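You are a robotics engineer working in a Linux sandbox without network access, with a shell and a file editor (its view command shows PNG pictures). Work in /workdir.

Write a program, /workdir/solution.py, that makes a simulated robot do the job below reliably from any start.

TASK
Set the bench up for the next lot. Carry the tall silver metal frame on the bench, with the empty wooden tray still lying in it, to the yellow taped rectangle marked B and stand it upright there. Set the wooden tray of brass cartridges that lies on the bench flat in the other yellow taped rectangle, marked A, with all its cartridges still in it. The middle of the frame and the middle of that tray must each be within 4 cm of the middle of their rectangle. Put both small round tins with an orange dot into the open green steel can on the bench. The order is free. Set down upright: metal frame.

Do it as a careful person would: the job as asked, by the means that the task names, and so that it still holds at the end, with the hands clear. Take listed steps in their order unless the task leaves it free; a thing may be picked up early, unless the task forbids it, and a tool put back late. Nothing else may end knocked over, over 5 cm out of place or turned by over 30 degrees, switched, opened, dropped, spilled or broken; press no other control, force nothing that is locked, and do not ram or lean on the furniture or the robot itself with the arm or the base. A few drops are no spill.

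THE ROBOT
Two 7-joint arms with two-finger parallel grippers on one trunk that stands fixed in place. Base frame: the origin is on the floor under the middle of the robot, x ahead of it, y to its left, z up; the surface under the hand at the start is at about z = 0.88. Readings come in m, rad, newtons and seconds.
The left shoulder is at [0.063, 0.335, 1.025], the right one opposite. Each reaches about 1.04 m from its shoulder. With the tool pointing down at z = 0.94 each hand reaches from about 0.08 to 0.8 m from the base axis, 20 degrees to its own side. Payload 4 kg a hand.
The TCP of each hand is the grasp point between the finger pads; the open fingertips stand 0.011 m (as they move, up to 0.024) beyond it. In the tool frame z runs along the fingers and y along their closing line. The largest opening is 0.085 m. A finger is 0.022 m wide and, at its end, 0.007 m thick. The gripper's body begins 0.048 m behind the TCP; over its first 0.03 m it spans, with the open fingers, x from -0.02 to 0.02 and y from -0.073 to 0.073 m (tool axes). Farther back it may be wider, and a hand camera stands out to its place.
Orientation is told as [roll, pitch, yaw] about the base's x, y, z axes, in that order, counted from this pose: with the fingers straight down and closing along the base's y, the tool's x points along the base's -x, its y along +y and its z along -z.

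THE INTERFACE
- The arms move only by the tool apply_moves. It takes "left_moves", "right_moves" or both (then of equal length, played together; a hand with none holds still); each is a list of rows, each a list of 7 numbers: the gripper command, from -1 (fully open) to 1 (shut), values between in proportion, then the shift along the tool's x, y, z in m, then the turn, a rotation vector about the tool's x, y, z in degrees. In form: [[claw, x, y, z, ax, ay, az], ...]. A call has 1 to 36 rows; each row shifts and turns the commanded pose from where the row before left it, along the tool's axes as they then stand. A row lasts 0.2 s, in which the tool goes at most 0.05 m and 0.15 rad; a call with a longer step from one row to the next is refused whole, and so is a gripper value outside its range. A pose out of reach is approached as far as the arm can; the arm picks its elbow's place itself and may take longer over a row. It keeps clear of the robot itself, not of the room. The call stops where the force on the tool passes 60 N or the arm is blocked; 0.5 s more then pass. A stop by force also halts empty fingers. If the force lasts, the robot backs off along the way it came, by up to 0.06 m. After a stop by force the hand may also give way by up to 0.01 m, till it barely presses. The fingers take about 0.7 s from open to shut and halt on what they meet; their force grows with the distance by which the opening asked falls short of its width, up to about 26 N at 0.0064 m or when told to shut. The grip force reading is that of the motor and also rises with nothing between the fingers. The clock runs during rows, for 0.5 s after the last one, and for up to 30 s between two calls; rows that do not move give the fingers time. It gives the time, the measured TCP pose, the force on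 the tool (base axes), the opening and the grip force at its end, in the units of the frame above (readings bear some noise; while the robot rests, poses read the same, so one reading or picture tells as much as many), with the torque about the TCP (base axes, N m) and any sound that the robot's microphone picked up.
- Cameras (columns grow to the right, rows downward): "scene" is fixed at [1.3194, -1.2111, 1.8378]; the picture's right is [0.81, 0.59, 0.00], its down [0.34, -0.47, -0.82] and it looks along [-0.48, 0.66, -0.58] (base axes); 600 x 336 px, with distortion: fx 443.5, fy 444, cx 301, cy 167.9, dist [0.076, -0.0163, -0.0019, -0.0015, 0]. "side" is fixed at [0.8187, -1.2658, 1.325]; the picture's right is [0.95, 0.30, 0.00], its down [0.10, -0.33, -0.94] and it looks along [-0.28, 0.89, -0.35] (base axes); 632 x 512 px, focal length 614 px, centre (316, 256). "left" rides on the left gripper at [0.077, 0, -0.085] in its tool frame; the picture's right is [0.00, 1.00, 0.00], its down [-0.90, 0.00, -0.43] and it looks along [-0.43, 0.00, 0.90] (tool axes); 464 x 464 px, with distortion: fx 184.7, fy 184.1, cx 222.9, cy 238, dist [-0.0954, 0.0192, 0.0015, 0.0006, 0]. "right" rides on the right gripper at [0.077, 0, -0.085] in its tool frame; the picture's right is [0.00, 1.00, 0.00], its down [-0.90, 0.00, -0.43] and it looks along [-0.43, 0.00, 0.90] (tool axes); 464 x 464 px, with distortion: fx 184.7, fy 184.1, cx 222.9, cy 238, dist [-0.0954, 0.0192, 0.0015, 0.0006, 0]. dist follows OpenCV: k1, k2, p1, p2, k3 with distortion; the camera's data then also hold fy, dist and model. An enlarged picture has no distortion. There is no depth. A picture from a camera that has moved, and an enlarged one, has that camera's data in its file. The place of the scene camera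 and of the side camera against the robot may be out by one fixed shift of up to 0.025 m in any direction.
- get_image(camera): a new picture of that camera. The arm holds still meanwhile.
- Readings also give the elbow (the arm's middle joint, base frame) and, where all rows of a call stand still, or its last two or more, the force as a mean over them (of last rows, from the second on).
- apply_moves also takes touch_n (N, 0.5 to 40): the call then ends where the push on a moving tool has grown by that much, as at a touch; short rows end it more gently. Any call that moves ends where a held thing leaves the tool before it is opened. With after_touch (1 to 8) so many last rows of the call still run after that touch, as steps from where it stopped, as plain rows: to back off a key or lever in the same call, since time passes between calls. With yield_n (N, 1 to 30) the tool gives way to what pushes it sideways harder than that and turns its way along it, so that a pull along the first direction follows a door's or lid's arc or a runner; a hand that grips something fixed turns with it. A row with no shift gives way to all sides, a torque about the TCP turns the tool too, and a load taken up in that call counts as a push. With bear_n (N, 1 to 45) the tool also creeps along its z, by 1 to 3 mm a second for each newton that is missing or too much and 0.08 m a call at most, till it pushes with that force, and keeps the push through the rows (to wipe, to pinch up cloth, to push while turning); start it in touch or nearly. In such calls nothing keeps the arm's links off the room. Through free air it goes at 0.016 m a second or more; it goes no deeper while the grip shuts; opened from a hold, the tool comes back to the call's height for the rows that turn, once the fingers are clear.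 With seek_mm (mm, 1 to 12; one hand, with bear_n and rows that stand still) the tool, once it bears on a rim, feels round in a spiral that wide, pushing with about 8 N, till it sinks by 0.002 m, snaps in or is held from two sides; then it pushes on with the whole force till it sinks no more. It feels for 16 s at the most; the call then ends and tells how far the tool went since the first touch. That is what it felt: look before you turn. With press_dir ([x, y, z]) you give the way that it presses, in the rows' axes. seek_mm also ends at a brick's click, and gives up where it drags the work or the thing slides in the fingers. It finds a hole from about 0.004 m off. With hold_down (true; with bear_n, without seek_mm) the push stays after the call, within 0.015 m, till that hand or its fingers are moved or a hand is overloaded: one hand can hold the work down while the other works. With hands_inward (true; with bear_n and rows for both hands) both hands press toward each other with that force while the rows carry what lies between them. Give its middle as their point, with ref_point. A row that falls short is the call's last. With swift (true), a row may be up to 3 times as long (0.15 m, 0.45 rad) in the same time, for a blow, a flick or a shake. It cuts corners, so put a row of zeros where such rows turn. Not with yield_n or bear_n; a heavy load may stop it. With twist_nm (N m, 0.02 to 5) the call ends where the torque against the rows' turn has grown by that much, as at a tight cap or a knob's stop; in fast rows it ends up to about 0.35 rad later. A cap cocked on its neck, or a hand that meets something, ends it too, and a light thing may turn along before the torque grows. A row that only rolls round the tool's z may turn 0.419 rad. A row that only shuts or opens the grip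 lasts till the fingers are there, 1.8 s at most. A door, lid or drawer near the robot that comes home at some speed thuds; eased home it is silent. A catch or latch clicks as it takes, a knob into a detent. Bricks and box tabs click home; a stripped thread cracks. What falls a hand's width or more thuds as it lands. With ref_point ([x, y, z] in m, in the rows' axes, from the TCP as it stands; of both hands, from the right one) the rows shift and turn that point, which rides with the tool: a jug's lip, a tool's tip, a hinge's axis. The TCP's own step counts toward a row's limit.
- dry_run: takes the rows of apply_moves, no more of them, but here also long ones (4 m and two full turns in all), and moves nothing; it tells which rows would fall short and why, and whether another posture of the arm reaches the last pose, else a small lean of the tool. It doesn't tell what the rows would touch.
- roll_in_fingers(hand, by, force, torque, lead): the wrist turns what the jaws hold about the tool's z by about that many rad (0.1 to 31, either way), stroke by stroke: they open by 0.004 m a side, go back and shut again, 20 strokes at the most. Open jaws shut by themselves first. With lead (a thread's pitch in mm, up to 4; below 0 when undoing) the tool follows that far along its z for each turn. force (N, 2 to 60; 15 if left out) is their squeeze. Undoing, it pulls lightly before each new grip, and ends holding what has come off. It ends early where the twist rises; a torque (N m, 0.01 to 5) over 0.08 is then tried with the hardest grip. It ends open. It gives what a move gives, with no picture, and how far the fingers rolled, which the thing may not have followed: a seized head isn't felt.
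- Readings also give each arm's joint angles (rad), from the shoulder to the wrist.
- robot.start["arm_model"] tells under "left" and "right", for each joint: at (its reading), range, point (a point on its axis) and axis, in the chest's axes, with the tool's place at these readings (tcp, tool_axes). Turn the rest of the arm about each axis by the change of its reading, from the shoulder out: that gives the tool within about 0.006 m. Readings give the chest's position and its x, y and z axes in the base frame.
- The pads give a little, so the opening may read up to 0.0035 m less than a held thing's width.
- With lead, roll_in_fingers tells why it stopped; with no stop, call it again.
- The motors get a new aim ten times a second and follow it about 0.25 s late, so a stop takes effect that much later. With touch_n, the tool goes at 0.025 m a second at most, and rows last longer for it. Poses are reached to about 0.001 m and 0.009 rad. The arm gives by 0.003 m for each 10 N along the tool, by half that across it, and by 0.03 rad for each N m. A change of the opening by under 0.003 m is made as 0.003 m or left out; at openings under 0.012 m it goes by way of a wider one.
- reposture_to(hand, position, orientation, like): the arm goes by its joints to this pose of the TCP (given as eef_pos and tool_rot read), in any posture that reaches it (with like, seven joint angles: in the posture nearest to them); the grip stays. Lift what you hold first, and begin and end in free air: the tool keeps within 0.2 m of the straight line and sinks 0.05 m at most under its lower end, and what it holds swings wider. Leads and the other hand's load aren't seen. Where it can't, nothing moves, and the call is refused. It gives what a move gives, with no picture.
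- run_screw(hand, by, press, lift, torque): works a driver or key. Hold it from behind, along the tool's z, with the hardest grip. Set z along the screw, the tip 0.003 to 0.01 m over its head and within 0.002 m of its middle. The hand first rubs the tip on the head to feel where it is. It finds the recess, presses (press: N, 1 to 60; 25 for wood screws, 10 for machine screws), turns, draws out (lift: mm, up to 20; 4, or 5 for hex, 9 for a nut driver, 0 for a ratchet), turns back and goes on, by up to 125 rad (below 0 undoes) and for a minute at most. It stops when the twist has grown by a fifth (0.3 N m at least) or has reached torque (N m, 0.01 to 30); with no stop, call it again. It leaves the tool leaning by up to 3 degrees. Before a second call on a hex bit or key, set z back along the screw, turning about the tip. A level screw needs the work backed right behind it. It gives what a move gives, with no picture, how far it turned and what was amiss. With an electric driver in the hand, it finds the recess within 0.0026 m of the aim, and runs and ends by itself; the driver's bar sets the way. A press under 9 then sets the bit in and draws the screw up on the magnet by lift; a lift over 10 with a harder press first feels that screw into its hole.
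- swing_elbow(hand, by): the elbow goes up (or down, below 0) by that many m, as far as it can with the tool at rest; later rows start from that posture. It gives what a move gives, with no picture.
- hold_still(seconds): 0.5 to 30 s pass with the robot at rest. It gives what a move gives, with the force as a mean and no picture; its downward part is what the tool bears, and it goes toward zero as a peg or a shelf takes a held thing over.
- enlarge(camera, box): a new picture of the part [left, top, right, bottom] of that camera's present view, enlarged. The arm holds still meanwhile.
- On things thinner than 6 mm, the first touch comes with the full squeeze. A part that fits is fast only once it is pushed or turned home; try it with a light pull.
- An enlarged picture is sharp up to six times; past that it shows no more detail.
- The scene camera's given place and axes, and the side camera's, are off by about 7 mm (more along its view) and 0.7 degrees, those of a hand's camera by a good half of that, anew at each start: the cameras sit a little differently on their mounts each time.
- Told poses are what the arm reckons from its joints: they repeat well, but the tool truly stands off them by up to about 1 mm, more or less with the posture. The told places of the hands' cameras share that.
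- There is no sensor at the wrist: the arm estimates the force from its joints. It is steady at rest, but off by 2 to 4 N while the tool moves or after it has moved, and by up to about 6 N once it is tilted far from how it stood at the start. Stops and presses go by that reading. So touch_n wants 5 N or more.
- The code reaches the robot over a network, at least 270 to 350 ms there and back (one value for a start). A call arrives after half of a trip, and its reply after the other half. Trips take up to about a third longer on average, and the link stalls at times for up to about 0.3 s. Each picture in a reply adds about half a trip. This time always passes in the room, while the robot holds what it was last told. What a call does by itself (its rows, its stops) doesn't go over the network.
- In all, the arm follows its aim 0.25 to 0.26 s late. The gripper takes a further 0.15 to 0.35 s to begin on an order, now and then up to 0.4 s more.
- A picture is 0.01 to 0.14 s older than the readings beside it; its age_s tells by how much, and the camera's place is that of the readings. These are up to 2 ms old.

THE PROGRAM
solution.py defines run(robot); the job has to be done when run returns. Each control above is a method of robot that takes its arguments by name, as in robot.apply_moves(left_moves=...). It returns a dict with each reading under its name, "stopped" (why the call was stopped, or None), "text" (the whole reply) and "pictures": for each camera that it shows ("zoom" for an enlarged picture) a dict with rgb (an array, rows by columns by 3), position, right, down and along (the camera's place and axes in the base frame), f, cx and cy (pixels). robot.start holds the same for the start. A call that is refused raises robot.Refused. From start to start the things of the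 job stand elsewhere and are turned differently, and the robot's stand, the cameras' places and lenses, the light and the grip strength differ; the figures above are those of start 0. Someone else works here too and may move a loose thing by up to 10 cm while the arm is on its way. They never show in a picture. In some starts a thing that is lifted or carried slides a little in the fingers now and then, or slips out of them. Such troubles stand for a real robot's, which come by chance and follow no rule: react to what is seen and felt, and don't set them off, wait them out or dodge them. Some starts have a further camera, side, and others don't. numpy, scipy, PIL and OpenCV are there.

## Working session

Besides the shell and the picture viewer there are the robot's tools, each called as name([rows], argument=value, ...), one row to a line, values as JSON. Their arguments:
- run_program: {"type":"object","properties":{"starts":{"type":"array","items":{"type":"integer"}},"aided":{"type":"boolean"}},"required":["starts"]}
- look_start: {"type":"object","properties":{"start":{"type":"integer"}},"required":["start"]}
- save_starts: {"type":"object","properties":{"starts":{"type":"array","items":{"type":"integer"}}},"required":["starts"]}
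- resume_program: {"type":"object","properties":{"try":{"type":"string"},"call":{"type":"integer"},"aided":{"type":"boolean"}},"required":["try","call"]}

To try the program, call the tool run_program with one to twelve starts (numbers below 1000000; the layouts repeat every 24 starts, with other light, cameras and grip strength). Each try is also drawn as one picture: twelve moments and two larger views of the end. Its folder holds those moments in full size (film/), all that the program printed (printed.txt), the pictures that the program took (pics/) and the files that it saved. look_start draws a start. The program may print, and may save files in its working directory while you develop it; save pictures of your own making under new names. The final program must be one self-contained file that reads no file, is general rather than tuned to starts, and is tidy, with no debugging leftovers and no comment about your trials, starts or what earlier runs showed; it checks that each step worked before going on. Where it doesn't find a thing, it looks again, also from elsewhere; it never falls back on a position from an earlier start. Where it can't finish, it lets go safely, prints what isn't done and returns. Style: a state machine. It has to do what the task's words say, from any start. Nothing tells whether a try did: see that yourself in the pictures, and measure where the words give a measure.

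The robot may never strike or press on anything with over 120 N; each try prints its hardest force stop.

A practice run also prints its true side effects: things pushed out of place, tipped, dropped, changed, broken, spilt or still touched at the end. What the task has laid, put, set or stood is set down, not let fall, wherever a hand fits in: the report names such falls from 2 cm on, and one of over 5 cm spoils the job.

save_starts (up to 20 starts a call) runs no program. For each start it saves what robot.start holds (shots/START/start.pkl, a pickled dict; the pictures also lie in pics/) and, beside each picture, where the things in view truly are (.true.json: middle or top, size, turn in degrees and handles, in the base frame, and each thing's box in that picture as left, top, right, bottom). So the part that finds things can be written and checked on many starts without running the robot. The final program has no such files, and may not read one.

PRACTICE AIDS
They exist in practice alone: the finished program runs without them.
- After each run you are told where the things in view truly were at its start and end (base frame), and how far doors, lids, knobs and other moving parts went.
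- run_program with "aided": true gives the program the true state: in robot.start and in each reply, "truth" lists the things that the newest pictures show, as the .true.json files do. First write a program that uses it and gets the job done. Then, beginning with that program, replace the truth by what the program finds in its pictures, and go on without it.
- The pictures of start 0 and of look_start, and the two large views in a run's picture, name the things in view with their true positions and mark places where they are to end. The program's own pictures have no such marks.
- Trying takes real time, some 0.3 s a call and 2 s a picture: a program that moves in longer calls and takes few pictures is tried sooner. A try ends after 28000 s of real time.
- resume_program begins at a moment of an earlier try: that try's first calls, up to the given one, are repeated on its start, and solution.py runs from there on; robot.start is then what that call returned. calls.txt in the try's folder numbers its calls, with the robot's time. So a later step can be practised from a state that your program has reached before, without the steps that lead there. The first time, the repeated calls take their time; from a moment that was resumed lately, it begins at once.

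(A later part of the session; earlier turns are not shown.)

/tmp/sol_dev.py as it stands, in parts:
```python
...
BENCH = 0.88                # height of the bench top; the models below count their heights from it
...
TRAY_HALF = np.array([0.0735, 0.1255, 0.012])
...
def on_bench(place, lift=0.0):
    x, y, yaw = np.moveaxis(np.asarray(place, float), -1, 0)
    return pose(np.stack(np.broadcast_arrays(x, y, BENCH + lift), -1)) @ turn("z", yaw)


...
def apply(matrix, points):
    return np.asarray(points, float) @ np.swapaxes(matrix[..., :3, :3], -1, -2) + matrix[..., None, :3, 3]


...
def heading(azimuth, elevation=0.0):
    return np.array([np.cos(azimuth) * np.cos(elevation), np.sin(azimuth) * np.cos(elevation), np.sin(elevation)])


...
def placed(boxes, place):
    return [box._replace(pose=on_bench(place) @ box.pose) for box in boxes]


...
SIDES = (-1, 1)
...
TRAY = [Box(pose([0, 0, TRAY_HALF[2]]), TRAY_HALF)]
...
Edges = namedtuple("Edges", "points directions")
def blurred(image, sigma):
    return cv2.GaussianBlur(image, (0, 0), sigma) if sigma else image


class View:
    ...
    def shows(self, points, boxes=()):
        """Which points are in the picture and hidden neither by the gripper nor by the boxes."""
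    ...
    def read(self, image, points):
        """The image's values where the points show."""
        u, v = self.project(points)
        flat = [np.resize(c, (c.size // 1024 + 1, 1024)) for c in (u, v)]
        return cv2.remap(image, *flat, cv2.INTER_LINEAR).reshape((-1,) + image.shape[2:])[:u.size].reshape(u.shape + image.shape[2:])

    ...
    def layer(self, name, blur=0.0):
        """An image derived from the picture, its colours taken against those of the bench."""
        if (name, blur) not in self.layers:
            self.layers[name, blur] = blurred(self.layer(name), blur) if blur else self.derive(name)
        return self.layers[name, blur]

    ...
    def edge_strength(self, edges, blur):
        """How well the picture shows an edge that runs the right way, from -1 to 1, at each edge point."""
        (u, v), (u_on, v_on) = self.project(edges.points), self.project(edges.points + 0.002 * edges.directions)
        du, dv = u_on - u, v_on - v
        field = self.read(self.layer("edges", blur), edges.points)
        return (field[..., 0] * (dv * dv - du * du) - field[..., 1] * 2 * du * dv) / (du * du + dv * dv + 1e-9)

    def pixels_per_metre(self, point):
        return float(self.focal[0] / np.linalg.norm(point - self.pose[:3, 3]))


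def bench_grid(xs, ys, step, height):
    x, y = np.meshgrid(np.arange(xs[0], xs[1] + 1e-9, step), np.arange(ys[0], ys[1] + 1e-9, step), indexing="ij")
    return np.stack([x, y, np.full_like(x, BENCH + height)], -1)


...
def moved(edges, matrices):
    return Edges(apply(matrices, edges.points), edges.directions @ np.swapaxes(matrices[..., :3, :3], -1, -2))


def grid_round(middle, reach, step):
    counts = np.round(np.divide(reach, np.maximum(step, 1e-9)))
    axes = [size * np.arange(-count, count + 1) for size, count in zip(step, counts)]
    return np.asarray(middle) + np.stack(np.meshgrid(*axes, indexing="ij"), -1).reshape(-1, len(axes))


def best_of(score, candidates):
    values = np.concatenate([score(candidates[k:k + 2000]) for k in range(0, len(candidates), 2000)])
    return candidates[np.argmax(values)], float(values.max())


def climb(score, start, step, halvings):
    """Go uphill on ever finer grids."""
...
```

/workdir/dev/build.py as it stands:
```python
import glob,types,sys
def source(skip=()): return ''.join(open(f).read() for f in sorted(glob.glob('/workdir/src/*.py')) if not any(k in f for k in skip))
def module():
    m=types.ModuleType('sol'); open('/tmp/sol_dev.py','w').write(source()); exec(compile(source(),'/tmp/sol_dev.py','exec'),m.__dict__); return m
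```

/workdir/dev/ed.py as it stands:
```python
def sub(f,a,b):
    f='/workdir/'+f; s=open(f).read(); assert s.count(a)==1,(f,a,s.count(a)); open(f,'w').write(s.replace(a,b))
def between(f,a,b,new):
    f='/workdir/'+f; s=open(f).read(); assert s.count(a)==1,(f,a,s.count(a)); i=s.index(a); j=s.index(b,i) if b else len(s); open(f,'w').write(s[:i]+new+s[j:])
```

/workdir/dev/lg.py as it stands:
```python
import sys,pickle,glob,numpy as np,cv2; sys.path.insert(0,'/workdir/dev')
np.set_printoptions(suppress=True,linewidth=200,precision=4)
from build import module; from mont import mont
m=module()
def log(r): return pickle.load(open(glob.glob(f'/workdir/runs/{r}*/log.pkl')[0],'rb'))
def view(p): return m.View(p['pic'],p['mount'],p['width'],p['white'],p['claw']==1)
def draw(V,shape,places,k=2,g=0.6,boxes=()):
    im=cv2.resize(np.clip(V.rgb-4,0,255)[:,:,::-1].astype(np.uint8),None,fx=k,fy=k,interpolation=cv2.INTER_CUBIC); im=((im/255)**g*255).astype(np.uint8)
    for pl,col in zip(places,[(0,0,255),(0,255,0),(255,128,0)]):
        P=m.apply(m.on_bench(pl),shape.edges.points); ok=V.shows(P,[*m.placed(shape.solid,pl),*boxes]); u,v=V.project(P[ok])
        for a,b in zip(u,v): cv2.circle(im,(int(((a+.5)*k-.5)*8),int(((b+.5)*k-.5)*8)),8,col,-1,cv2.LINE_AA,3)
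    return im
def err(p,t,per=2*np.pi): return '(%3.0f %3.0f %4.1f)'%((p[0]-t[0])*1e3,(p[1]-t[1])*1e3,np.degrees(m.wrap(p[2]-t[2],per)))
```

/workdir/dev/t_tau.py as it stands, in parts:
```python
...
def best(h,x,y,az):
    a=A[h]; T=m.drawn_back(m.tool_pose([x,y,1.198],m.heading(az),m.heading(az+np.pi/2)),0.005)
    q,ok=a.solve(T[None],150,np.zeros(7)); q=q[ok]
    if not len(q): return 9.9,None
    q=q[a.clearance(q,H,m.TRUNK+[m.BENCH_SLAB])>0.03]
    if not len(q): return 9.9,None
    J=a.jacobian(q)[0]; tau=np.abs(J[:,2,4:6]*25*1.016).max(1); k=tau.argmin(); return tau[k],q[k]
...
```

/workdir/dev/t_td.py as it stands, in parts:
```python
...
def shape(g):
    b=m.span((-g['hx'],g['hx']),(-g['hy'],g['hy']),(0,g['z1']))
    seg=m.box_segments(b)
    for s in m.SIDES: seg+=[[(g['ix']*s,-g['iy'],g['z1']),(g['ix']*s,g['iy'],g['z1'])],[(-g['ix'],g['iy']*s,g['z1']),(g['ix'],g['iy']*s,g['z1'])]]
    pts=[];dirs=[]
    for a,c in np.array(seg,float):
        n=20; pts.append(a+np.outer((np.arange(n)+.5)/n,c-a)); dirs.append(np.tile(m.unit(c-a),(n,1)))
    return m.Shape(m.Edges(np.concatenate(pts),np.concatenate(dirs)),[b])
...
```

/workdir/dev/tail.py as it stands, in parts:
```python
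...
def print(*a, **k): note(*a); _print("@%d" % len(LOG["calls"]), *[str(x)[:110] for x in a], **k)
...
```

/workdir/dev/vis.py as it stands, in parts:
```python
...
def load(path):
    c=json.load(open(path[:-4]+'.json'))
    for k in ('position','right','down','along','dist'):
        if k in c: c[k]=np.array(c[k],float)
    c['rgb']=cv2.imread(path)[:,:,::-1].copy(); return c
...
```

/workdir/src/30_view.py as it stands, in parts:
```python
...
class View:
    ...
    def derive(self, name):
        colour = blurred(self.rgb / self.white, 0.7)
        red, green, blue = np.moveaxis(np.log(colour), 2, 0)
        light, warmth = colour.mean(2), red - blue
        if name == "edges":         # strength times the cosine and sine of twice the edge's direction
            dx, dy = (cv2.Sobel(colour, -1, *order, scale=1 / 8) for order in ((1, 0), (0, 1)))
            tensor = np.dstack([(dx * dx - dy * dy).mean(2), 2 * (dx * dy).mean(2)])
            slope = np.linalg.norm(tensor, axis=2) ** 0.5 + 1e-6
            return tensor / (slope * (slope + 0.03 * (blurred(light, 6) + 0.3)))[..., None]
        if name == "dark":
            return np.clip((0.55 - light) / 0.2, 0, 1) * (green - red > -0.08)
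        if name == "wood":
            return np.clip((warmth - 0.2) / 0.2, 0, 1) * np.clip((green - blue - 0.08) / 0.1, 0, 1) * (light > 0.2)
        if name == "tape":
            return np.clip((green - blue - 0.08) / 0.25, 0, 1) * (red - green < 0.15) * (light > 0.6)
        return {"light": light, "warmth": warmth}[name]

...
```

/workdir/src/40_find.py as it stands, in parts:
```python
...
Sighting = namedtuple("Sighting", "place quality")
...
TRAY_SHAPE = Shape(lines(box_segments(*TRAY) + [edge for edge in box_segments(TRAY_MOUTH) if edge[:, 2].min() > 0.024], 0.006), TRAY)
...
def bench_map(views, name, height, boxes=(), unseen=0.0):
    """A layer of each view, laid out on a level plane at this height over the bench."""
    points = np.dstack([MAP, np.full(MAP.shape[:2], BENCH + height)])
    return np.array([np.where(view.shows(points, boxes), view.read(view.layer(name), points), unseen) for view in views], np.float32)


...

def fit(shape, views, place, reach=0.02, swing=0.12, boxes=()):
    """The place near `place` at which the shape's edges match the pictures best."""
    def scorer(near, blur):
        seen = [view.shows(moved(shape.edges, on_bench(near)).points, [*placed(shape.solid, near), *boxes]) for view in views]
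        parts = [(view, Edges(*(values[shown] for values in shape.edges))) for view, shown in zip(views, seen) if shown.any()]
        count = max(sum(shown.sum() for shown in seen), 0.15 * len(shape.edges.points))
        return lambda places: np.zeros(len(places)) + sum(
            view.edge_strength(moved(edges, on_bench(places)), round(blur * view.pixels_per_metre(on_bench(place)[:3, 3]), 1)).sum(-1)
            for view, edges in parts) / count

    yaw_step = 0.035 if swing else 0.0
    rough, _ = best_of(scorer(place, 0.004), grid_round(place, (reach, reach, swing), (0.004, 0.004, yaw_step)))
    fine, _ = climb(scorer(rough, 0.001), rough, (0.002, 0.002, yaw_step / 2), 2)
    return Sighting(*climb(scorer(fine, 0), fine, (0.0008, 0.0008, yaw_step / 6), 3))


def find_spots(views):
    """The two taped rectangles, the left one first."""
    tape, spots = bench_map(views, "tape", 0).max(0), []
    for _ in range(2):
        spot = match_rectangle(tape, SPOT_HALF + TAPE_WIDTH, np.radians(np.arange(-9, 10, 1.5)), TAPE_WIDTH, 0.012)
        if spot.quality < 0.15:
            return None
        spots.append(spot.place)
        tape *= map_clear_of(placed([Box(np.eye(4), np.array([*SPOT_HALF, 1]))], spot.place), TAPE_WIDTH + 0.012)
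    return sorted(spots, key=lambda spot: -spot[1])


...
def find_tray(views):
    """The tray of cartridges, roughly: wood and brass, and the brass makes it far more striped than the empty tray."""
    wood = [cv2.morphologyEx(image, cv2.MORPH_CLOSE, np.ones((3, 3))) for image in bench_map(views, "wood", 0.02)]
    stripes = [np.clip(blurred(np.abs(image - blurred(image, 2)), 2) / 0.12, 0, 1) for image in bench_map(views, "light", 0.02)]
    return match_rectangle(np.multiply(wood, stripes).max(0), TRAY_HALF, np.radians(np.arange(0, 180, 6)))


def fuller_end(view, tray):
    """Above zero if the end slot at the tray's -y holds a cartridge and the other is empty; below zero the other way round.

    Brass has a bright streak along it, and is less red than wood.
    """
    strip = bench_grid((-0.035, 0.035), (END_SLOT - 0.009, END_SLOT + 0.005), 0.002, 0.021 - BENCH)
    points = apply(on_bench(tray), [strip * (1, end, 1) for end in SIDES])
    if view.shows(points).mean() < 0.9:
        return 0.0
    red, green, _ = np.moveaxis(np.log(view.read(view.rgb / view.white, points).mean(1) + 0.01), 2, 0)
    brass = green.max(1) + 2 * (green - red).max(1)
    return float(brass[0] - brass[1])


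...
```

View /workdir/v/t.png

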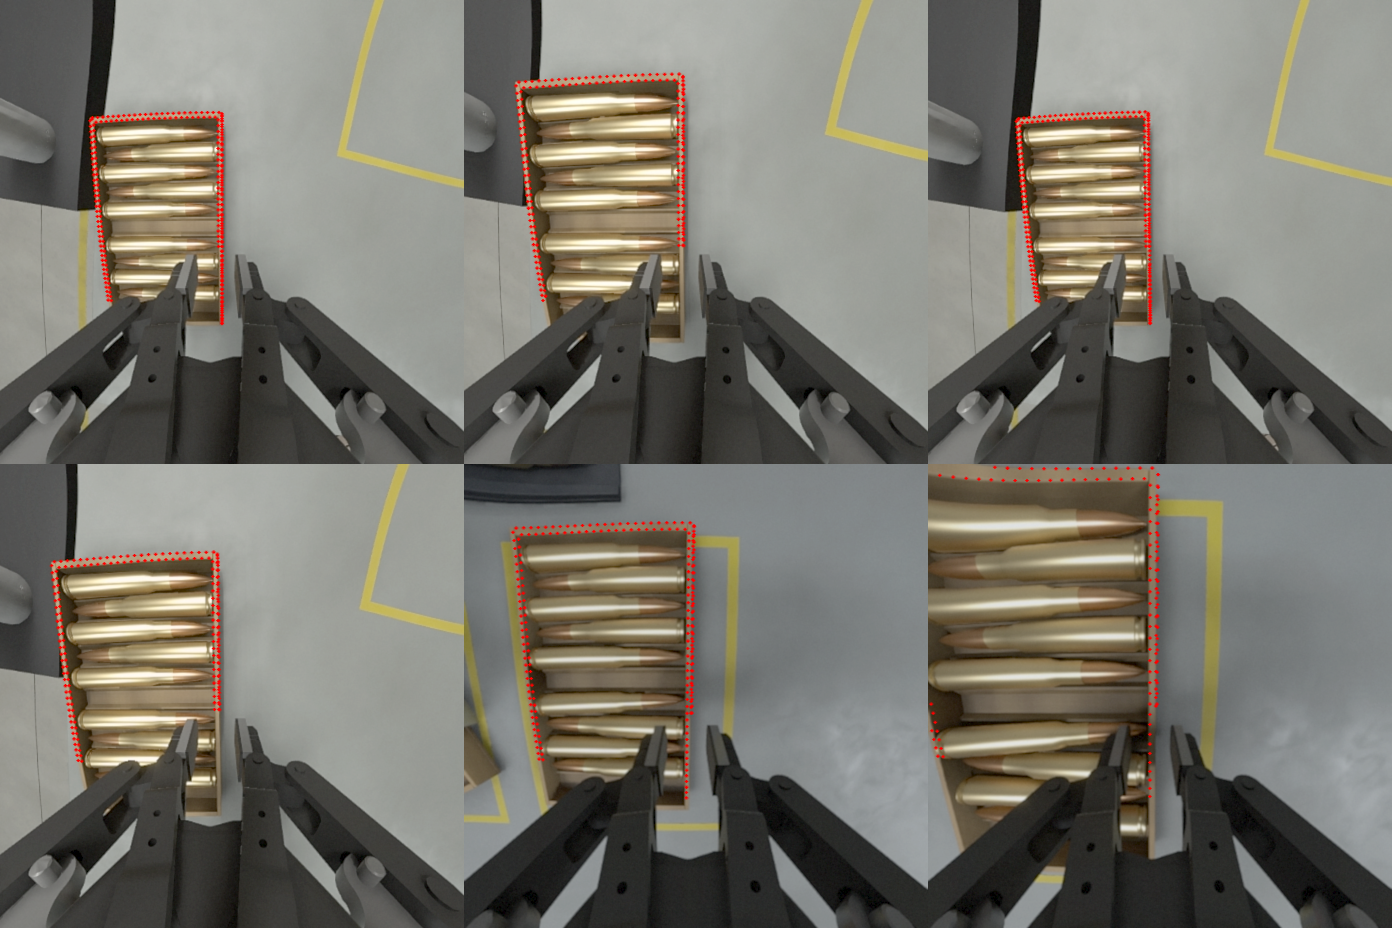

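```bash
cd /workdir && python3 - <<'E'
import sys; sys.path.insert(0,'dev')
from ed import *
sub('src/40_find.py','''def fuller_end(view, tray):''','''def fit_tray(view, place, reach, boxes=()):
    """A cartridge has edges much like those of an end wall, so the tray's outline is first matched by its colour."""
    probes = bench_grid(*np.outer(TRAY_HALF[:2] + 0.04, SIDES), 0.005, -BENCH).reshape(-1, 3)
    probes = probes[view.shows(apply(on_bench(place), probes), boxes)]
    if not len(probes):
        return Sighting(place, 0.0)
    signs = np.where(view.shows(apply(on_bench(place), probes), placed(TRAY, place)), -1.0, 1.0)

    def match(places):
        return view.read(view.layer("wood", 1), apply(on_bench(places), probes)) @ signs

    rough, _ = best_of(match, grid_round(place, (reach, reach, 5 * reach), (0.004, 0.004, 0.035)))
    return fit(TRAY_SHAPE, [view], rough, 0.004, 0.035, boxes)


def fuller_end(view, tray):''')
E
cat > dev/t_tray.py <<'E'
from lg import *
import time
out=pickle.load(open('/workdir/dev/traypics.pkl','rb'))
rng=np.random.default_rng(0)
for r,p in out[:20]:
    V=view(p); t=p['truth']['tray'][0]; s=''
    t0=time.time()
    for k in range(4):
        pr=t+rng.uniform(-1,1,3)*[.015,.015,.06]*(k>0)
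        a=m.fit_tray(V,pr,0.02); s+=' %s q%.2f'%(err(a.place,t),a.quality)
    b=m.fit(m.TRAY_SHAPE,[V],t,0.02,0.1)
    print(r,p['n'],s,'| old',err(b.place,t),'q%.2f'%b.quality,'%.1fs'%((time.time()-t0)/5))
E
python3 dev/t_tray.py
```

```text
017_start7 191  (  0  -0  0.1) q0.79 (  0  -0  0.1) q0.79 (  0  -0  0.0) q0.79 (  0  -0  0.1) q0.79 | old (  4 -20  0.1) q0.73 0.1s
017_start7 193  (  0   0  0.3) q0.79 (  0  -0  0.2) q0.79 (  0  -0  0.2) q0.79 (  0  -0  0.2) q0.79 | old (  3 -18  0.1) q0.76 0.1s
017_start7 213  (  1  -0  0.1) q0.79 (  1  -0  0.1) q0.79 (  1  -1  0.1) q0.79 (  1  -0  0.1) q0.79 | old (  4 -21  0.2) q0.73 0.1s
017_start7 215  (  0  -0  0.3) q0.80 (  0  -0  0.2) q0.80 (  0  -0  0.2) q0.80 (  0  -0  0.2) q0.80 | old (  4 -20  0.1) q0.75 0.1s
017_start7 217  (  0   0 -0.1) q0.69 (  0   0 -0.1) q0.69 (  0   0 -0.1) q0.69 (  0   0 -0.1) q0.69 | old (  3 -19 -0.3) q0.67 0.1s
017_start20 535  (  0  -4  0.3) q0.75 (  0  -4  0.3) q0.75 (  0  -4  0.4) q0.74 (  0  -4  0.3) q0.75 | old (  2 -12  0.3) q0.71 0.1s
017_start20 537  (  0  -4  0.4) q0.70 (  0  -4  0.4) q0.70 (  0  -4  0.4) q0.70 (  0  -4  0.4) q0.70 | old (  4 -20  0.3) q0.67 0.1s
017_start20 539  (  1  -3  0.6) q0.55 (  5 -24 -0.6) q0.48 ( -2  -5 -1.5) q0.56 (  3  -9  0.6) q0.55 | old (  1  -3  0.6) q0.55 0.1s
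017_start20 602  (  0  -1  0.8) q0.75 (  0  -1  0.8) q0.75 (  0  -0  0.7) q0.75 ( -0  -1  0.8) q0.75 | old (  0  -1  0.8) q0.75 0.1s
017_start20 604  ( -0  -1  0.9) q0.76 ( -0  -0  0.9) q0.76 ( -0  -1  0.9) q0.76 ( -0  -1  0.9) q0.76 | old ( -0  -1  0.9) q0.76 0.1s
017_start20 606  ( -0  -1  0.7) q0.75 ( -0  -1  0.8) q0.75 ( -0  -1  0.7) q0.75 ( -0  -1  0.8) q0.75 | old ( -0  -1  0.7) q0.75 0.1s
017_start10 449  (  0   1  0.0) q0.72 (  0   1  0.0) q0.72 (  0   1  0.0) q0.72 (  0   1  0.1) q0.72 | old (-18   6 -0.1) q0.71 0.1s
017_start10 451  (  1   1 -0.2) q0.72 (  1   1 -0.2) q0.72 (  1   1 -0.2) q0.72 (  1   1 -0.2) q0.72 | old (-19   7 -0.4) q0.72 0.1s
017_start10 453  (  1  -0 -0.3) q0.67 (  1  -0 -0.4) q0.67 (  1  -0 -0.4) q0.67 (  1  -0 -0.4) q0.67 | old (-21   6 -0.3) q0.71 0.1s
017_start10 519  (-19   1  0.2) q0.72 ( -0   1  0.7) q0.68 (-15   2 -0.3) q0.69 (-15   2 -0.2) q0.68 | old (-19   1  0.2) q0.72 0.1s
017_start10 521  (  0   1  0.4) q0.71 (  0   1  0.4) q0.71 (  0   1  0.4) q0.71 (  0   1  0.3) q0.71 | old (-20   1  0.3) q0.73 0.1s
017_start10 523  (  1   0  0.3) q0.69 (-22   1 -0.1) q0.71 (  6   0  0.2) q0.70 (  6   0  0.5) q0.69 | old (-22   0  0.4) q0.71 0.1s
017_start10 590  (-19   1  0.1) q0.73 ( -0   1  0.3) q0.70 ( -0   1  0.4) q0.70 ( -1   1  0.4) q0.70 | old (-19   1  0.1) q0.73 0.1s
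017_start10 592  (  0   1  0.3) q0.72 (  0   1  0.3) q0.71 (  0   1  0.3) q0.71 (  0   1  0.3) q0.71 | old (-20   1  0.3) q0.73 0.1s
017_start10 594  (  1   1 -0.1) q0.70 (  1   1 -0.1) q0.70 (  1   1 -0.1) q0.69 (  1   0  0.0) q0.69 | old (-22   0  0.0) q0.74 0.1s
```

```bash
cd /workdir && cat > dev/v3.py <<'E'
from lg import *
out=pickle.load(open('/workdir/dev/traypics.pkl','rb'))
ims=[]
for r,p in [out[k] for k in (1,7,14,16)]:
    V=view(p); c=m.blurred(V.rgb/V.white,0.7); R,G,B=np.moveaxis(np.log(c),2,0)
    a=np.clip(V.rgb[:,:,::-1],0,255).astype(np.uint8)
    g=lambda x:np.repeat((np.clip(x,0,1)*255).astype(np.uint8)[...,None],3,2)
    ims.append(np.vstack([a[:340,:340],g(V.layer('wood'))[:340,:340],g((R-G)/0.4+0.1)[:340,:340]]))
cv2.imwrite('/workdir/v/t.png',np.hstack(ims))
E
python3 dev/v3.py
```

```text
(no output)
```

View /workdir/v/t.png

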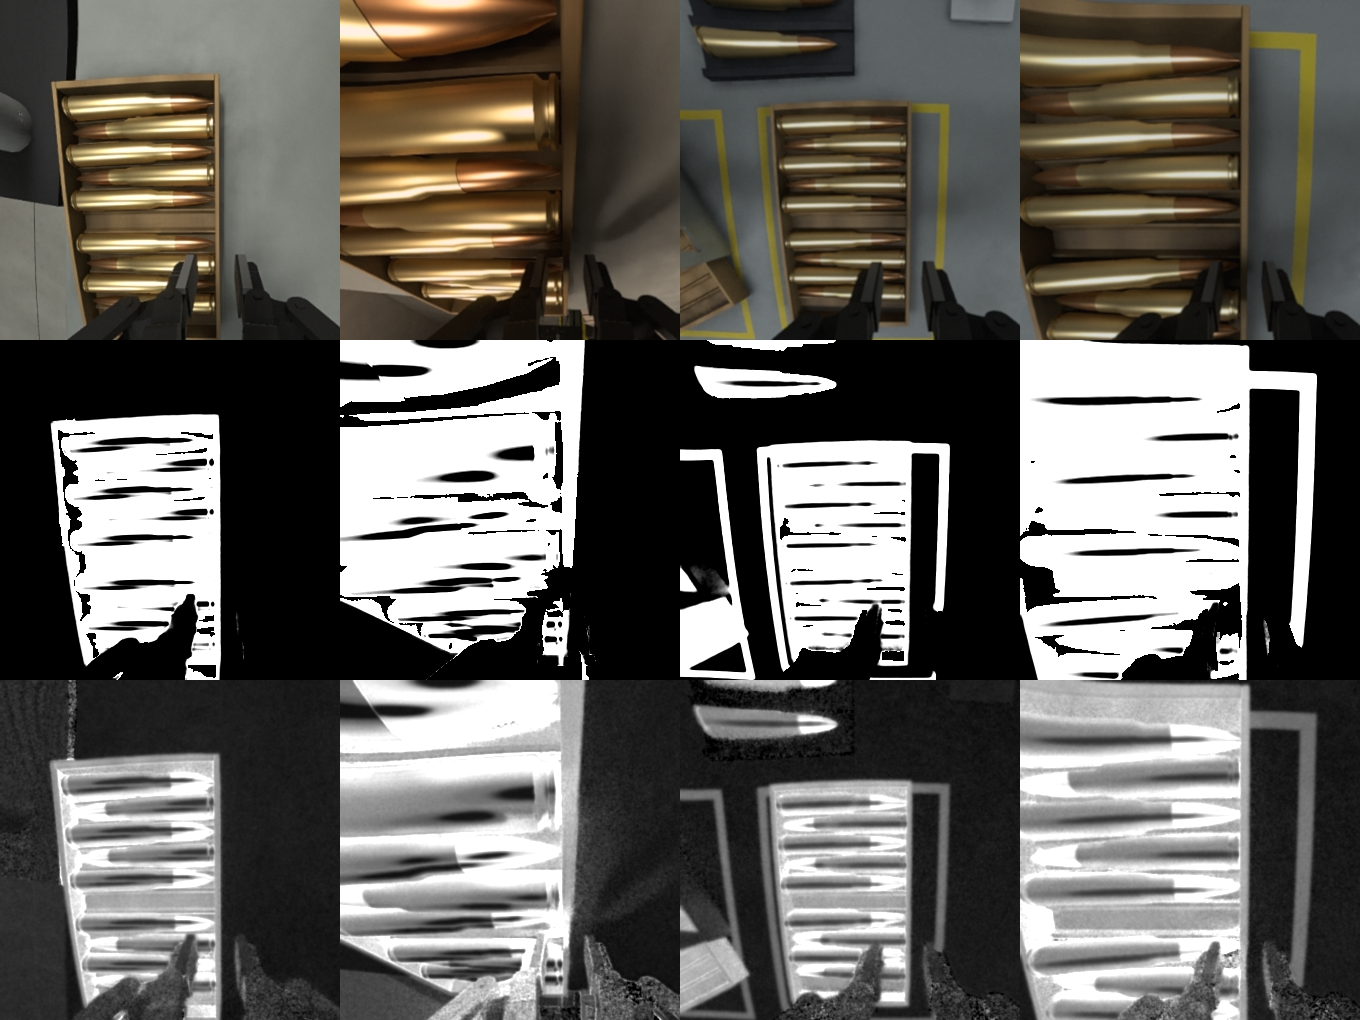

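```bash
cd /workdir && cat > dev/t_tray2.py <<'E'
from lg import *
out=pickle.load(open('/workdir/dev/traypics.pkl','rb'))
for r,p in [out[k] for k in (1,6,7,14,15,16,17)]:
    V=view(p); t=p['truth']['tray'][0]
    probes = m.bench_grid(*np.outer(m.TRAY_HALF[:2] + 0.04, m.SIDES), 0.004, -m.BENCH).reshape(-1, 3)
    probes = probes[V.shows(m.apply(m.on_bench(t), probes))]
    signs = np.where(V.shows(m.apply(m.on_bench(t), probes), m.placed(m.TRAY, t)), -1.0, 1.0)
    d=np.arange(-24,25,3)*1e-3; pl=t+np.outer(d,[*m.heading(t[2]+np.pi/2)[:2],0])
    s=V.read(V.layer("wood", 1), m.apply(m.on_bench(pl), probes)) @ signs
    print(r,p['n'],np.round(s-s.max()).astype(int))
    E=m.TRAY_SHAPE.edges; ok=V.shows(m.moved(E,m.on_bench(t)).points,m.placed(m.TRAY,t)); E=m.Edges(E.points[ok],E.directions[ok])
    print('     edge      ',np.round(100*V.edge_strength(m.moved(E,m.on_bench(pl)),0).mean(-1)).astype(int))
E
python3 dev/t_tray2.py
```

```text
017_start7 193 [-172 -142 -114  -97  -79  -50  -18    0  -27  -57  -95 -148 -186 -228 -268 -292 -314]
     edge       [52 51 54 53 58 57 66 62 79 66 72 70 72 72 76 74 72]
017_start20 537 [-190 -183 -151 -117 -100  -91  -55  -17    0  -23  -25  -52 -100  -89  -91  -78  -75]
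     edge       [37 37 39 40 41 43 45 48 52 61 59 60 58 60 61 61 60]
017_start20 539 [-129 -117 -118 -107  -71  -57  -52  -36    0  -17  -35  -48  -38  -57  -77  -90 -102]
     edge       [37 38 40 40 43 43 46 46 48 48 49 50 51 51 52 52 52]
017_start10 519 [-157 -129 -107  -86  -62  -40  -19    0  -38  -78 -115 -160 -205 -244 -292 -328 -340]
     edge       [42 40 38 38 37 42 47 47 58 51 57 54 55 63 62 63 61]
017_start10 521 [-130 -102  -80  -70  -54  -30    0   -7  -57 -109 -140 -167 -211 -258 -296 -328 -332]
     edge       [47 47 48 46 47 45 53 49 62 52 57 56 56 61 59 65 59]
017_start10 523 [-182 -157 -122  -98  -90  -63  -25    0  -52  -60  -52  -59  -90 -105  -90  -96 -122]
     edge       [34 34 37 37 40 39 49 39 58 46 49 49 51 53 62 66 60]
017_start10 590 [-171 -139 -114  -89  -65  -44  -21    0  -33  -67 -103 -145 -187 -226 -271 -308 -320]
     edge       [43 43 43 41 44 45 52 51 61 53 60 55 59 64 65 65 64]
```

```bash
cd /workdir && python3 - <<'E'
import sys; sys.path.insert(0,'dev')
from ed import *
between('src/40_find.py','def fit(shape, views','def find_spots','''def edge_match(shape, views, near, blur, boxes=()):
    """A score for places close to `near`: how well the views show the shape's edges there, at most 1."""
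    seen = [view.shows(moved(shape.edges, on_bench(near)).points, [*placed(shape.solid, near), *boxes]) for view in views]
    parts = [(view, Edges(*(values[shown] for values in shape.edges)), round(blur * view.pixels_per_metre(on_bench(near)[:3, 3]), 1))
             for view, shown in zip(views, seen) if shown.any()]
    count = max(sum(shown.sum() for shown in seen), 0.15 * len(shape.edges.points))
    return lambda places: np.zeros(len(places)) + sum(
        view.edge_strength(moved(edges, on_bench(places)), sigma).sum(-1) for view, edges, sigma in parts) / count


def fit(shape, views, place, reach=0.02, swing=0.12, boxes=()):
    """The place near `place` at which the shape's edges match the pictures best."""
    yaw_step = 0.035 if swing else 0.0
    rough, _ = best_of(edge_match(shape, views, place, 0.004, boxes), grid_round(place, (reach, reach, swing), (0.004, 0.004, yaw_step)))
    fine, _ = climb(edge_match(shape, views, rough, 0.001, boxes), rough, (0.002, 0.002, yaw_step / 2), 2)
    return Sighting(*climb(edge_match(shape, views, fine, 0, boxes), fine, (0.0008, 0.0008, yaw_step / 6), 3))


''')
between('src/40_find.py','def fit_tray(','def fuller_end','''def fit_tray(view, place, reach, boxes=()):
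    """A cartridge has edges much like those of an end wall, so the tray's outline is first matched by its colour."""
    probes = bench_grid(*np.outer(TRAY_HALF[:2] + 0.04, SIDES), 0.004, -BENCH).reshape(-1, 3)
    points = apply(on_bench(place), probes)
    weights = np.where(view.shows(points, placed(TRAY, place)), -1.0, 1.0) * view.shows(points, boxes)

    def colour_match(places):
        return view.read(view.layer("wood", 1), apply(on_bench(places), probes)) @ weights

    rough, _ = best_of(colour_match, grid_round(place, (reach, reach, 5 * reach), (0.004, 0.004, 0.035)))
    rough, _ = climb(colour_match, rough, (0.002, 0.002, 0.017), 1)
    return Sighting(*best_of(edge_match(TRAY_SHAPE, [view], rough, 0.0007, boxes), grid_round(rough, (0.005, 0.005, 0.04), (0.001, 0.001, 0.008))))


''')
E
python3 dev/t_tray.py
```

```text
017_start7 191  (  0   0  0.0) q0.76 (  0  -1  0.3) q0.76 (  0  -0  0.2) q0.76 (  0  -1  0.1) q0.76 | old (  4 -20  0.1) q0.73 0.3s
017_start7 193  (  0   0  0.0) q0.76 (  0  -0  0.2) q0.77 ( -0  -0  0.2) q0.76 ( -0   0 -0.0) q0.76 | old (  3 -18  0.1) q0.76 0.2s
017_start7 213  (  1  -1  0.0) q0.75 (  0  -0  0.1) q0.78 (  1  -0  0.0) q0.76 (  1  -0  0.2) q0.77 | old (  4 -21  0.2) q0.73 0.2s
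017_start7 215  (  0   0  0.0) q0.77 (  1   0  0.2) q0.76 (  1   0  0.2) q0.76 (  1  -0  0.3) q0.77 | old (  4 -20  0.1) q0.75 0.2s
017_start7 217  (  1   0  0.4) q0.63 (  0   0  0.0) q0.63 (  0   1 -0.4) q0.62 (  6   3  2.2) q0.30 | old (  3 -19 -0.3) q0.67 0.2s
017_start20 535  (  1  -4  0.5) q0.71 (  0  -4  0.6) q0.71 (  1  -4  0.5) q0.72 (  0  -4  0.5) q0.72 | old (  2 -12  0.3) q0.71 0.2s
017_start20 537  (  0  -4  0.5) q0.65 ( -0  -3  0.4) q0.67 (  0  -3  0.6) q0.66 ( -0  -4  0.4) q0.65 | old (  4 -20  0.3) q0.67 0.2s
017_start20 539  (  1  -3  0.5) q0.50 (  2 -28 -2.5) q0.51 ( -3  -4  0.3) q0.55 ( -3  -7 -0.2) q0.44 | old (  1  -3  0.6) q0.55 0.2s
017_start20 602  (  0   0  0.5) q0.73 ( -0  -1  0.7) q0.72 (  0  -0  0.9) q0.73 (  0  -1  1.0) q0.73 | old (  0  -1  0.8) q0.75 0.2s
017_start20 604  (  0  -1  0.9) q0.73 ( -0  -0  0.7) q0.73 ( -0  -1  0.9) q0.74 ( -0  -1  1.0) q0.73 | old ( -0  -1  0.9) q0.76 0.2s
017_start20 606  (  0  -1  0.5) q0.71 ( -0  -1  0.7) q0.71 ( -0  -1  1.0) q0.71 ( -0  -0  0.9) q0.70 | old ( -0  -1  0.7) q0.75 0.2s
017_start10 449  (  0   1  0.0) q0.69 (  0   2 -0.1) q0.70 (  1   1 -0.2) q0.69 ( -0   1  0.0) q0.68 | old (-18   6 -0.1) q0.71 0.2s
017_start10 451  (  1   1 -0.5) q0.69 (  1   0  0.2) q0.68 (  1   1 -0.4) q0.69 (  1   1 -0.2) q0.68 | old (-19   7 -0.4) q0.72 0.2s
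017_start10 453  (  1   0 -0.5) q0.62 (  6  -2 -0.1) q0.61 (  1  -1  0.2) q0.61 (  1   0 -0.5) q0.59 | old (-21   6 -0.3) q0.71 0.2s
017_start10 519  ( -1  15 -2.3) q0.12 ( -1  15 -2.5) q0.14 ( -2  14 -2.2) q0.13 ( -1  16 -2.6) q0.13 | old (-19   1  0.2) q0.72 0.2s
017_start10 521  (  3  11 -2.3) q0.19 ( -3   7 -2.6) q0.36 (  1   7 -1.0) q0.34 ( -3  10 -2.1) q0.24 | old (-20   1  0.3) q0.73 0.2s
017_start10 523  (  0   0  0.6) q0.63 (  0   0  0.3) q0.66 (  5   1  0.2) q0.62 (  6   0  0.4) q0.61 | old (-22   1 -0.2) q0.71 0.2s
017_start10 590  ( -1  13 -2.3) q0.15 (  0  17  0.1) q0.13 (  0  14  0.4) q0.13 ( -0   1  0.8) q0.68 | old (-19   1  0.1) q0.73 0.2s
017_start10 592  ( -1  11 -2.3) q0.20 ( -0   5 -0.0) q0.46 (  2  10 -1.8) q0.20 ( -1  11 -2.6) q0.24 | old (-20   1  0.3) q0.73 0.3s
017_start10 594  (  1   0  0.1) q0.56 (  1   0 -0.1) q0.62 (  1   0 -0.0) q0.63 (  0   1  0.0) q0.63 | old (-22   0  0.0) q0.74 0.2s
```

```bash
cd /workdir && cat > dev/t_col2.py <<'E'
from lg import *
out=pickle.load(open('/workdir/dev/traypics.pkl','rb'))
for r,p in [out[k] for k in (0,1,5,8,9,10,11,14,15,16)]:
    V=view(p); t=p['truth']['tray'][0]; c=np.log(m.blurred(V.rgb/V.white,0.7))
    rim=np.array([(x,y*0.123,0.024) for x in np.arange(-.06,.061,.004) for y in (-1,1)]); wall=np.array([(x,y*0.1205,0.016) for x in np.arange(-.06,.061,.004) for y in (-1,1)])
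    s=''
    def rep(P,boxes=()):
        ok=V.shows(P,boxes)
        if ok.sum()<3: return 'none'
        R,G,B=V.read(c,P[ok]).T; return 'RG %.2f GB %.2f L %.2f'%(np.median(R-G),np.median(G-B),np.exp(np.median(G)))
    tp=np.array([(x,y*0.107,0) for x in np.arange(-.14,.141,.004) for y in (-1,1)]); A=p['scene']['spots']['A']
    print(r,p['n'],'rim',rep(m.apply(m.on_bench(t),rim)),'| wall',rep(m.apply(m.on_bench(t),wall)),'| tape',rep(m.apply(m.on_bench(A),tp),m.placed(m.TRAY,t)))
E
python3 dev/t_col2.py; cat dev/t_find.py; cat dev/surv.py | head -40
```

```text
017_start7 191 rim RG 0.21 GB 0.25 L 0.96 | wall RG 0.26 GB 0.53 L 0.27 | tape RG 0.05 GB 0.20 L 0.98
017_start7 193 rim RG 0.22 GB 0.27 L 0.95 | wall RG 0.25 GB 0.46 L 0.28 | tape RG 0.05 GB 0.19 L 0.98
017_start20 535 rim RG 0.27 GB 0.45 L 0.38 | wall RG 0.27 GB 0.45 L 0.37 | tape none
017_start20 602 rim RG 0.20 GB 0.26 L 0.86 | wall RG 0.28 GB 0.45 L 0.38 | tape none
017_start20 604 rim RG 0.21 GB 0.27 L 0.76 | wall RG 0.30 GB 0.47 L 0.32 | tape none
017_start20 606 rim RG 0.21 GB 0.28 L 0.83 | wall RG 0.29 GB 0.45 L 0.35 | tape none
017_start10 449 rim RG 0.24 GB 0.32 L 0.85 | wall RG 0.28 GB 0.44 L 0.30 | tape RG 0.13 GB 0.91 L 1.24
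017_start10 519 rim RG 0.24 GB 0.33 L 0.80 | wall RG 0.27 GB 0.42 L 0.34 | tape RG 0.12 GB 0.70 L 1.05
017_start10 521 rim RG 0.25 GB 0.35 L 0.82 | wall RG 0.26 GB 0.42 L 0.35 | tape RG 0.12 GB 0.67 L 1.01
017_start10 523 rim RG 0.25 GB 0.36 L 0.81 | wall RG 0.26 GB 0.41 L 0.34 | tape RG 0.12 GB 0.71 L 0.94
import sys,time; sys.path.insert(0,'/workdir/dev')
from lg import *; from truth import *; from feas import canpose
M=pickle.load(open('/workdir/dev/mounts.pkl','rb'))
def pl(p): return np.array([p[0],p[1],np.radians(p[2]) if len(p)>2 else 0])
for s in map(int,sys.argv[1].split(',')):
    d=surv(s); t=truth(s); t0=time.time()
    V=[m.View(d['views'][k][1],M[s,h],0.085) for k,h in enumerate(('left','right'))]
    tr=m.find_tray(V); fr=m.find_frame(V,tr.place); f=m.fit(m.TRAY_SHAPE,V[1:],pl(t['tray']),0.016,0.1,m.placed(m.FRAME_HULL,fr.place))
    print('%2d'%s,'rough',err(tr.place,pl(t['tray']),np.pi),'tray',err(f.place,pl(t['tray'])),'%.2f end %.2f'%(f.quality,m.fuller_end(V[1],f.place)),'fr',err(fr.place,pl(t['frame']),np.pi),'%.2f'%fr.quality,'%.0fs'%(time.time()-t0),flush=True)
import pickle,glob
def surv(s): return pickle.load(open(glob.glob(f'/workdir/runs/00[678]_start{s}/data.pkl')[0],'rb'))
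```

```bash
cd /workdir && python3 - <<'E'
import sys; sys.path.insert(0,'dev')
from ed import *
sub('src/30_view.py','''        if name == "wood":
''','''        if name == "wood":
            return np.clip((red - green - 0.3 * (green - blue) - 0.03) / 0.05, 0, 1) * (warmth > 0.2) * (light > 0.1)
        if name == "wood or brass":
''')
s=open('src/40_find.py').read().replace('bench_map(views, "wood",','bench_map(views, "wood or brass",'); open('src/40_find.py','w').write(s)
between('src/40_find.py','def fit_tray(','def fuller_end','''def fit_tray(view, place, reach, boxes=()):
    """A cartridge has edges much like those of an end wall, so along the tray its outline is matched by colour."""
    rough = fit(TRAY_SHAPE, [view], place, reach, 5 * reach, boxes).place
    along = np.array([*heading(rough[2] + np.pi / 2)[:2], 0])
    rough = rough + along * np.dot(place - rough, along)
    probes = bench_grid(*np.outer(TRAY_HALF[:2] + [-0.01, 0.04], SIDES), 0.002, -BENCH).reshape(-1, 3)
    points = apply(on_bench(rough), probes)
    weights = np.where(view.shows(points, placed(TRAY, rough)), -1.0, 1.0) * view.shows(points, boxes)
    rough, _ = best_of(lambda places: view.read(view.layer("wood", 1), apply(on_bench(places), probes)) @ weights,
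                       rough + np.outer(np.arange(-reach, reach + 1e-9, 0.001), along))
    return Sighting(*best_of(edge_match(TRAY_SHAPE, [view], rough, 0.0005, boxes), grid_round(rough, (0.003, 0.003, 0.016), (0.001, 0.001, 0.004))))


''')
E
python3 dev/t_tray.py
```

```text
017_start7 191  (  1  -0  0.1) q0.77 (  0  -0  0.1) q0.77 (  0   0  0.0) q0.77 (  0   0  0.1) q0.78 | old (  4 -20  0.1) q0.73 0.1s
017_start7 193  (  1  -0  0.3) q0.77 (  1   0  0.4) q0.77 (  0   1  0.3) q0.76 (  1  -0  0.2) q0.77 | old (  3 -18  0.1) q0.76 0.0s
017_start7 213  (  0   0 -0.1) q0.77 (  1  -0  0.3) q0.77 (  0  -0  0.1) q0.77 (  0  -0  0.1) q0.77 | old (  4 -21  0.2) q0.73 0.0s
017_start7 215  (  0   0  0.1) q0.79 ( -0  -0  0.1) q0.79 (  1   1  0.2) q0.76 (  1   1  0.3) q0.75 | old (  4 -20  0.1) q0.75 0.0s
017_start7 217  (  0   1 -0.0) q0.61 (  1   0 -0.1) q0.65 ( -1   5 -0.2) q0.54 ( -1   5 -0.2) q0.53 | old (  3 -19 -0.3) q0.67 0.0s
017_start20 535  (  1  -4  0.5) q0.74 (  1  -4  0.5) q0.73 (  1  -4  0.4) q0.74 (  0  -4  0.3) q0.74 | old (  2 -12  0.3) q0.71 0.1s
017_start20 537  ( -0  -3  0.1) q0.66 ( -0  -3  0.1) q0.66 ( -0  -4  0.1) q0.67 (  1  -3  0.5) q0.67 | old (  4 -20  0.3) q0.67 0.0s
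017_start20 539  ( -0   1  0.6) q0.52 (  2 -16 -0.8) q0.55 ( -5   8 -2.3) q0.55 ( -3   8 -0.9) q0.55 | old (  1  -3  0.6) q0.55 0.0s
017_start20 602  (  0  -2  0.8) q0.72 ( -0   0  0.8) q0.74 (  0  -2  1.0) q0.72 (  0  -2  0.8) q0.72 | old (  0  -1  0.8) q0.75 0.0s
017_start20 604  ( -0  -1  0.9) q0.75 (  0  -3  0.9) q0.69 ( -0  -2  0.9) q0.73 (  0  -3  0.9) q0.70 | old ( -0  -1  0.9) q0.76 0.0s
017_start20 606  ( -0  -2  0.9) q0.69 (  0  -1  0.6) q0.72 (  0  -1  0.4) q0.72 ( -0  -2  0.8) q0.69 | old ( -0  -1  0.7) q0.75 0.0s
017_start10 449  (  0   1 -0.1) q0.71 (  0   1 -0.0) q0.71 (  1   2 -0.2) q0.71 (  0   1  0.1) q0.71 | old (-18   6 -0.1) q0.71 0.0s
017_start10 451  (  2   1 -0.2) q0.66 (  1   1 -0.2) q0.70 (  6  -1 -0.1) q0.61 (  1   1 -0.3) q0.70 | old (-19   7 -0.4) q0.72 0.0s
017_start10 453  (  1  -0 -0.3) q0.68 (  6  -2 -0.1) q0.64 (  5  -2  0.0) q0.63 (  1  -0 -0.4) q0.66 | old (-21   6 -0.3) q0.71 0.0s
017_start10 519  ( -0   1  0.6) q0.68 ( -0   1  0.7) q0.68 ( -0   1  0.7) q0.68 ( -0   1  0.5) q0.68 | old (-19   1  0.2) q0.72 0.0s
017_start10 521  (  1   1  0.3) q0.68 (  0   1  0.3) q0.69 (  1   1  0.3) q0.68 (  0   1  0.5) q0.69 | old (-20   1  0.3) q0.73 0.1s
017_start10 523  (  1   1  0.1) q0.66 (  1   1 -0.1) q0.64 ( 11   0  0.3) q0.69 (  6   1  0.1) q0.66 | old (-22   1 -0.2) q0.71 0.0s
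017_start10 590  ( -0   1  0.3) q0.70 (  5   1  0.2) q0.61 (  5   1  0.2) q0.61 ( -0   1  0.4) q0.70 | old (-19   1  0.1) q0.73 0.0s
017_start10 592  (  1   1  0.3) q0.68 (  0   1  0.3) q0.70 (  5   1  0.2) q0.60 (  0   1  0.3) q0.70 | old (-20   1  0.3) q0.73 0.1s
017_start10 594  (  1   0  0.2) q0.66 (  1   0 -0.0) q0.68 (  6   0  0.2) q0.67 (  6   0  0.0) q0.67 | old (-22   0  0.0) q0.74 0.0s
```

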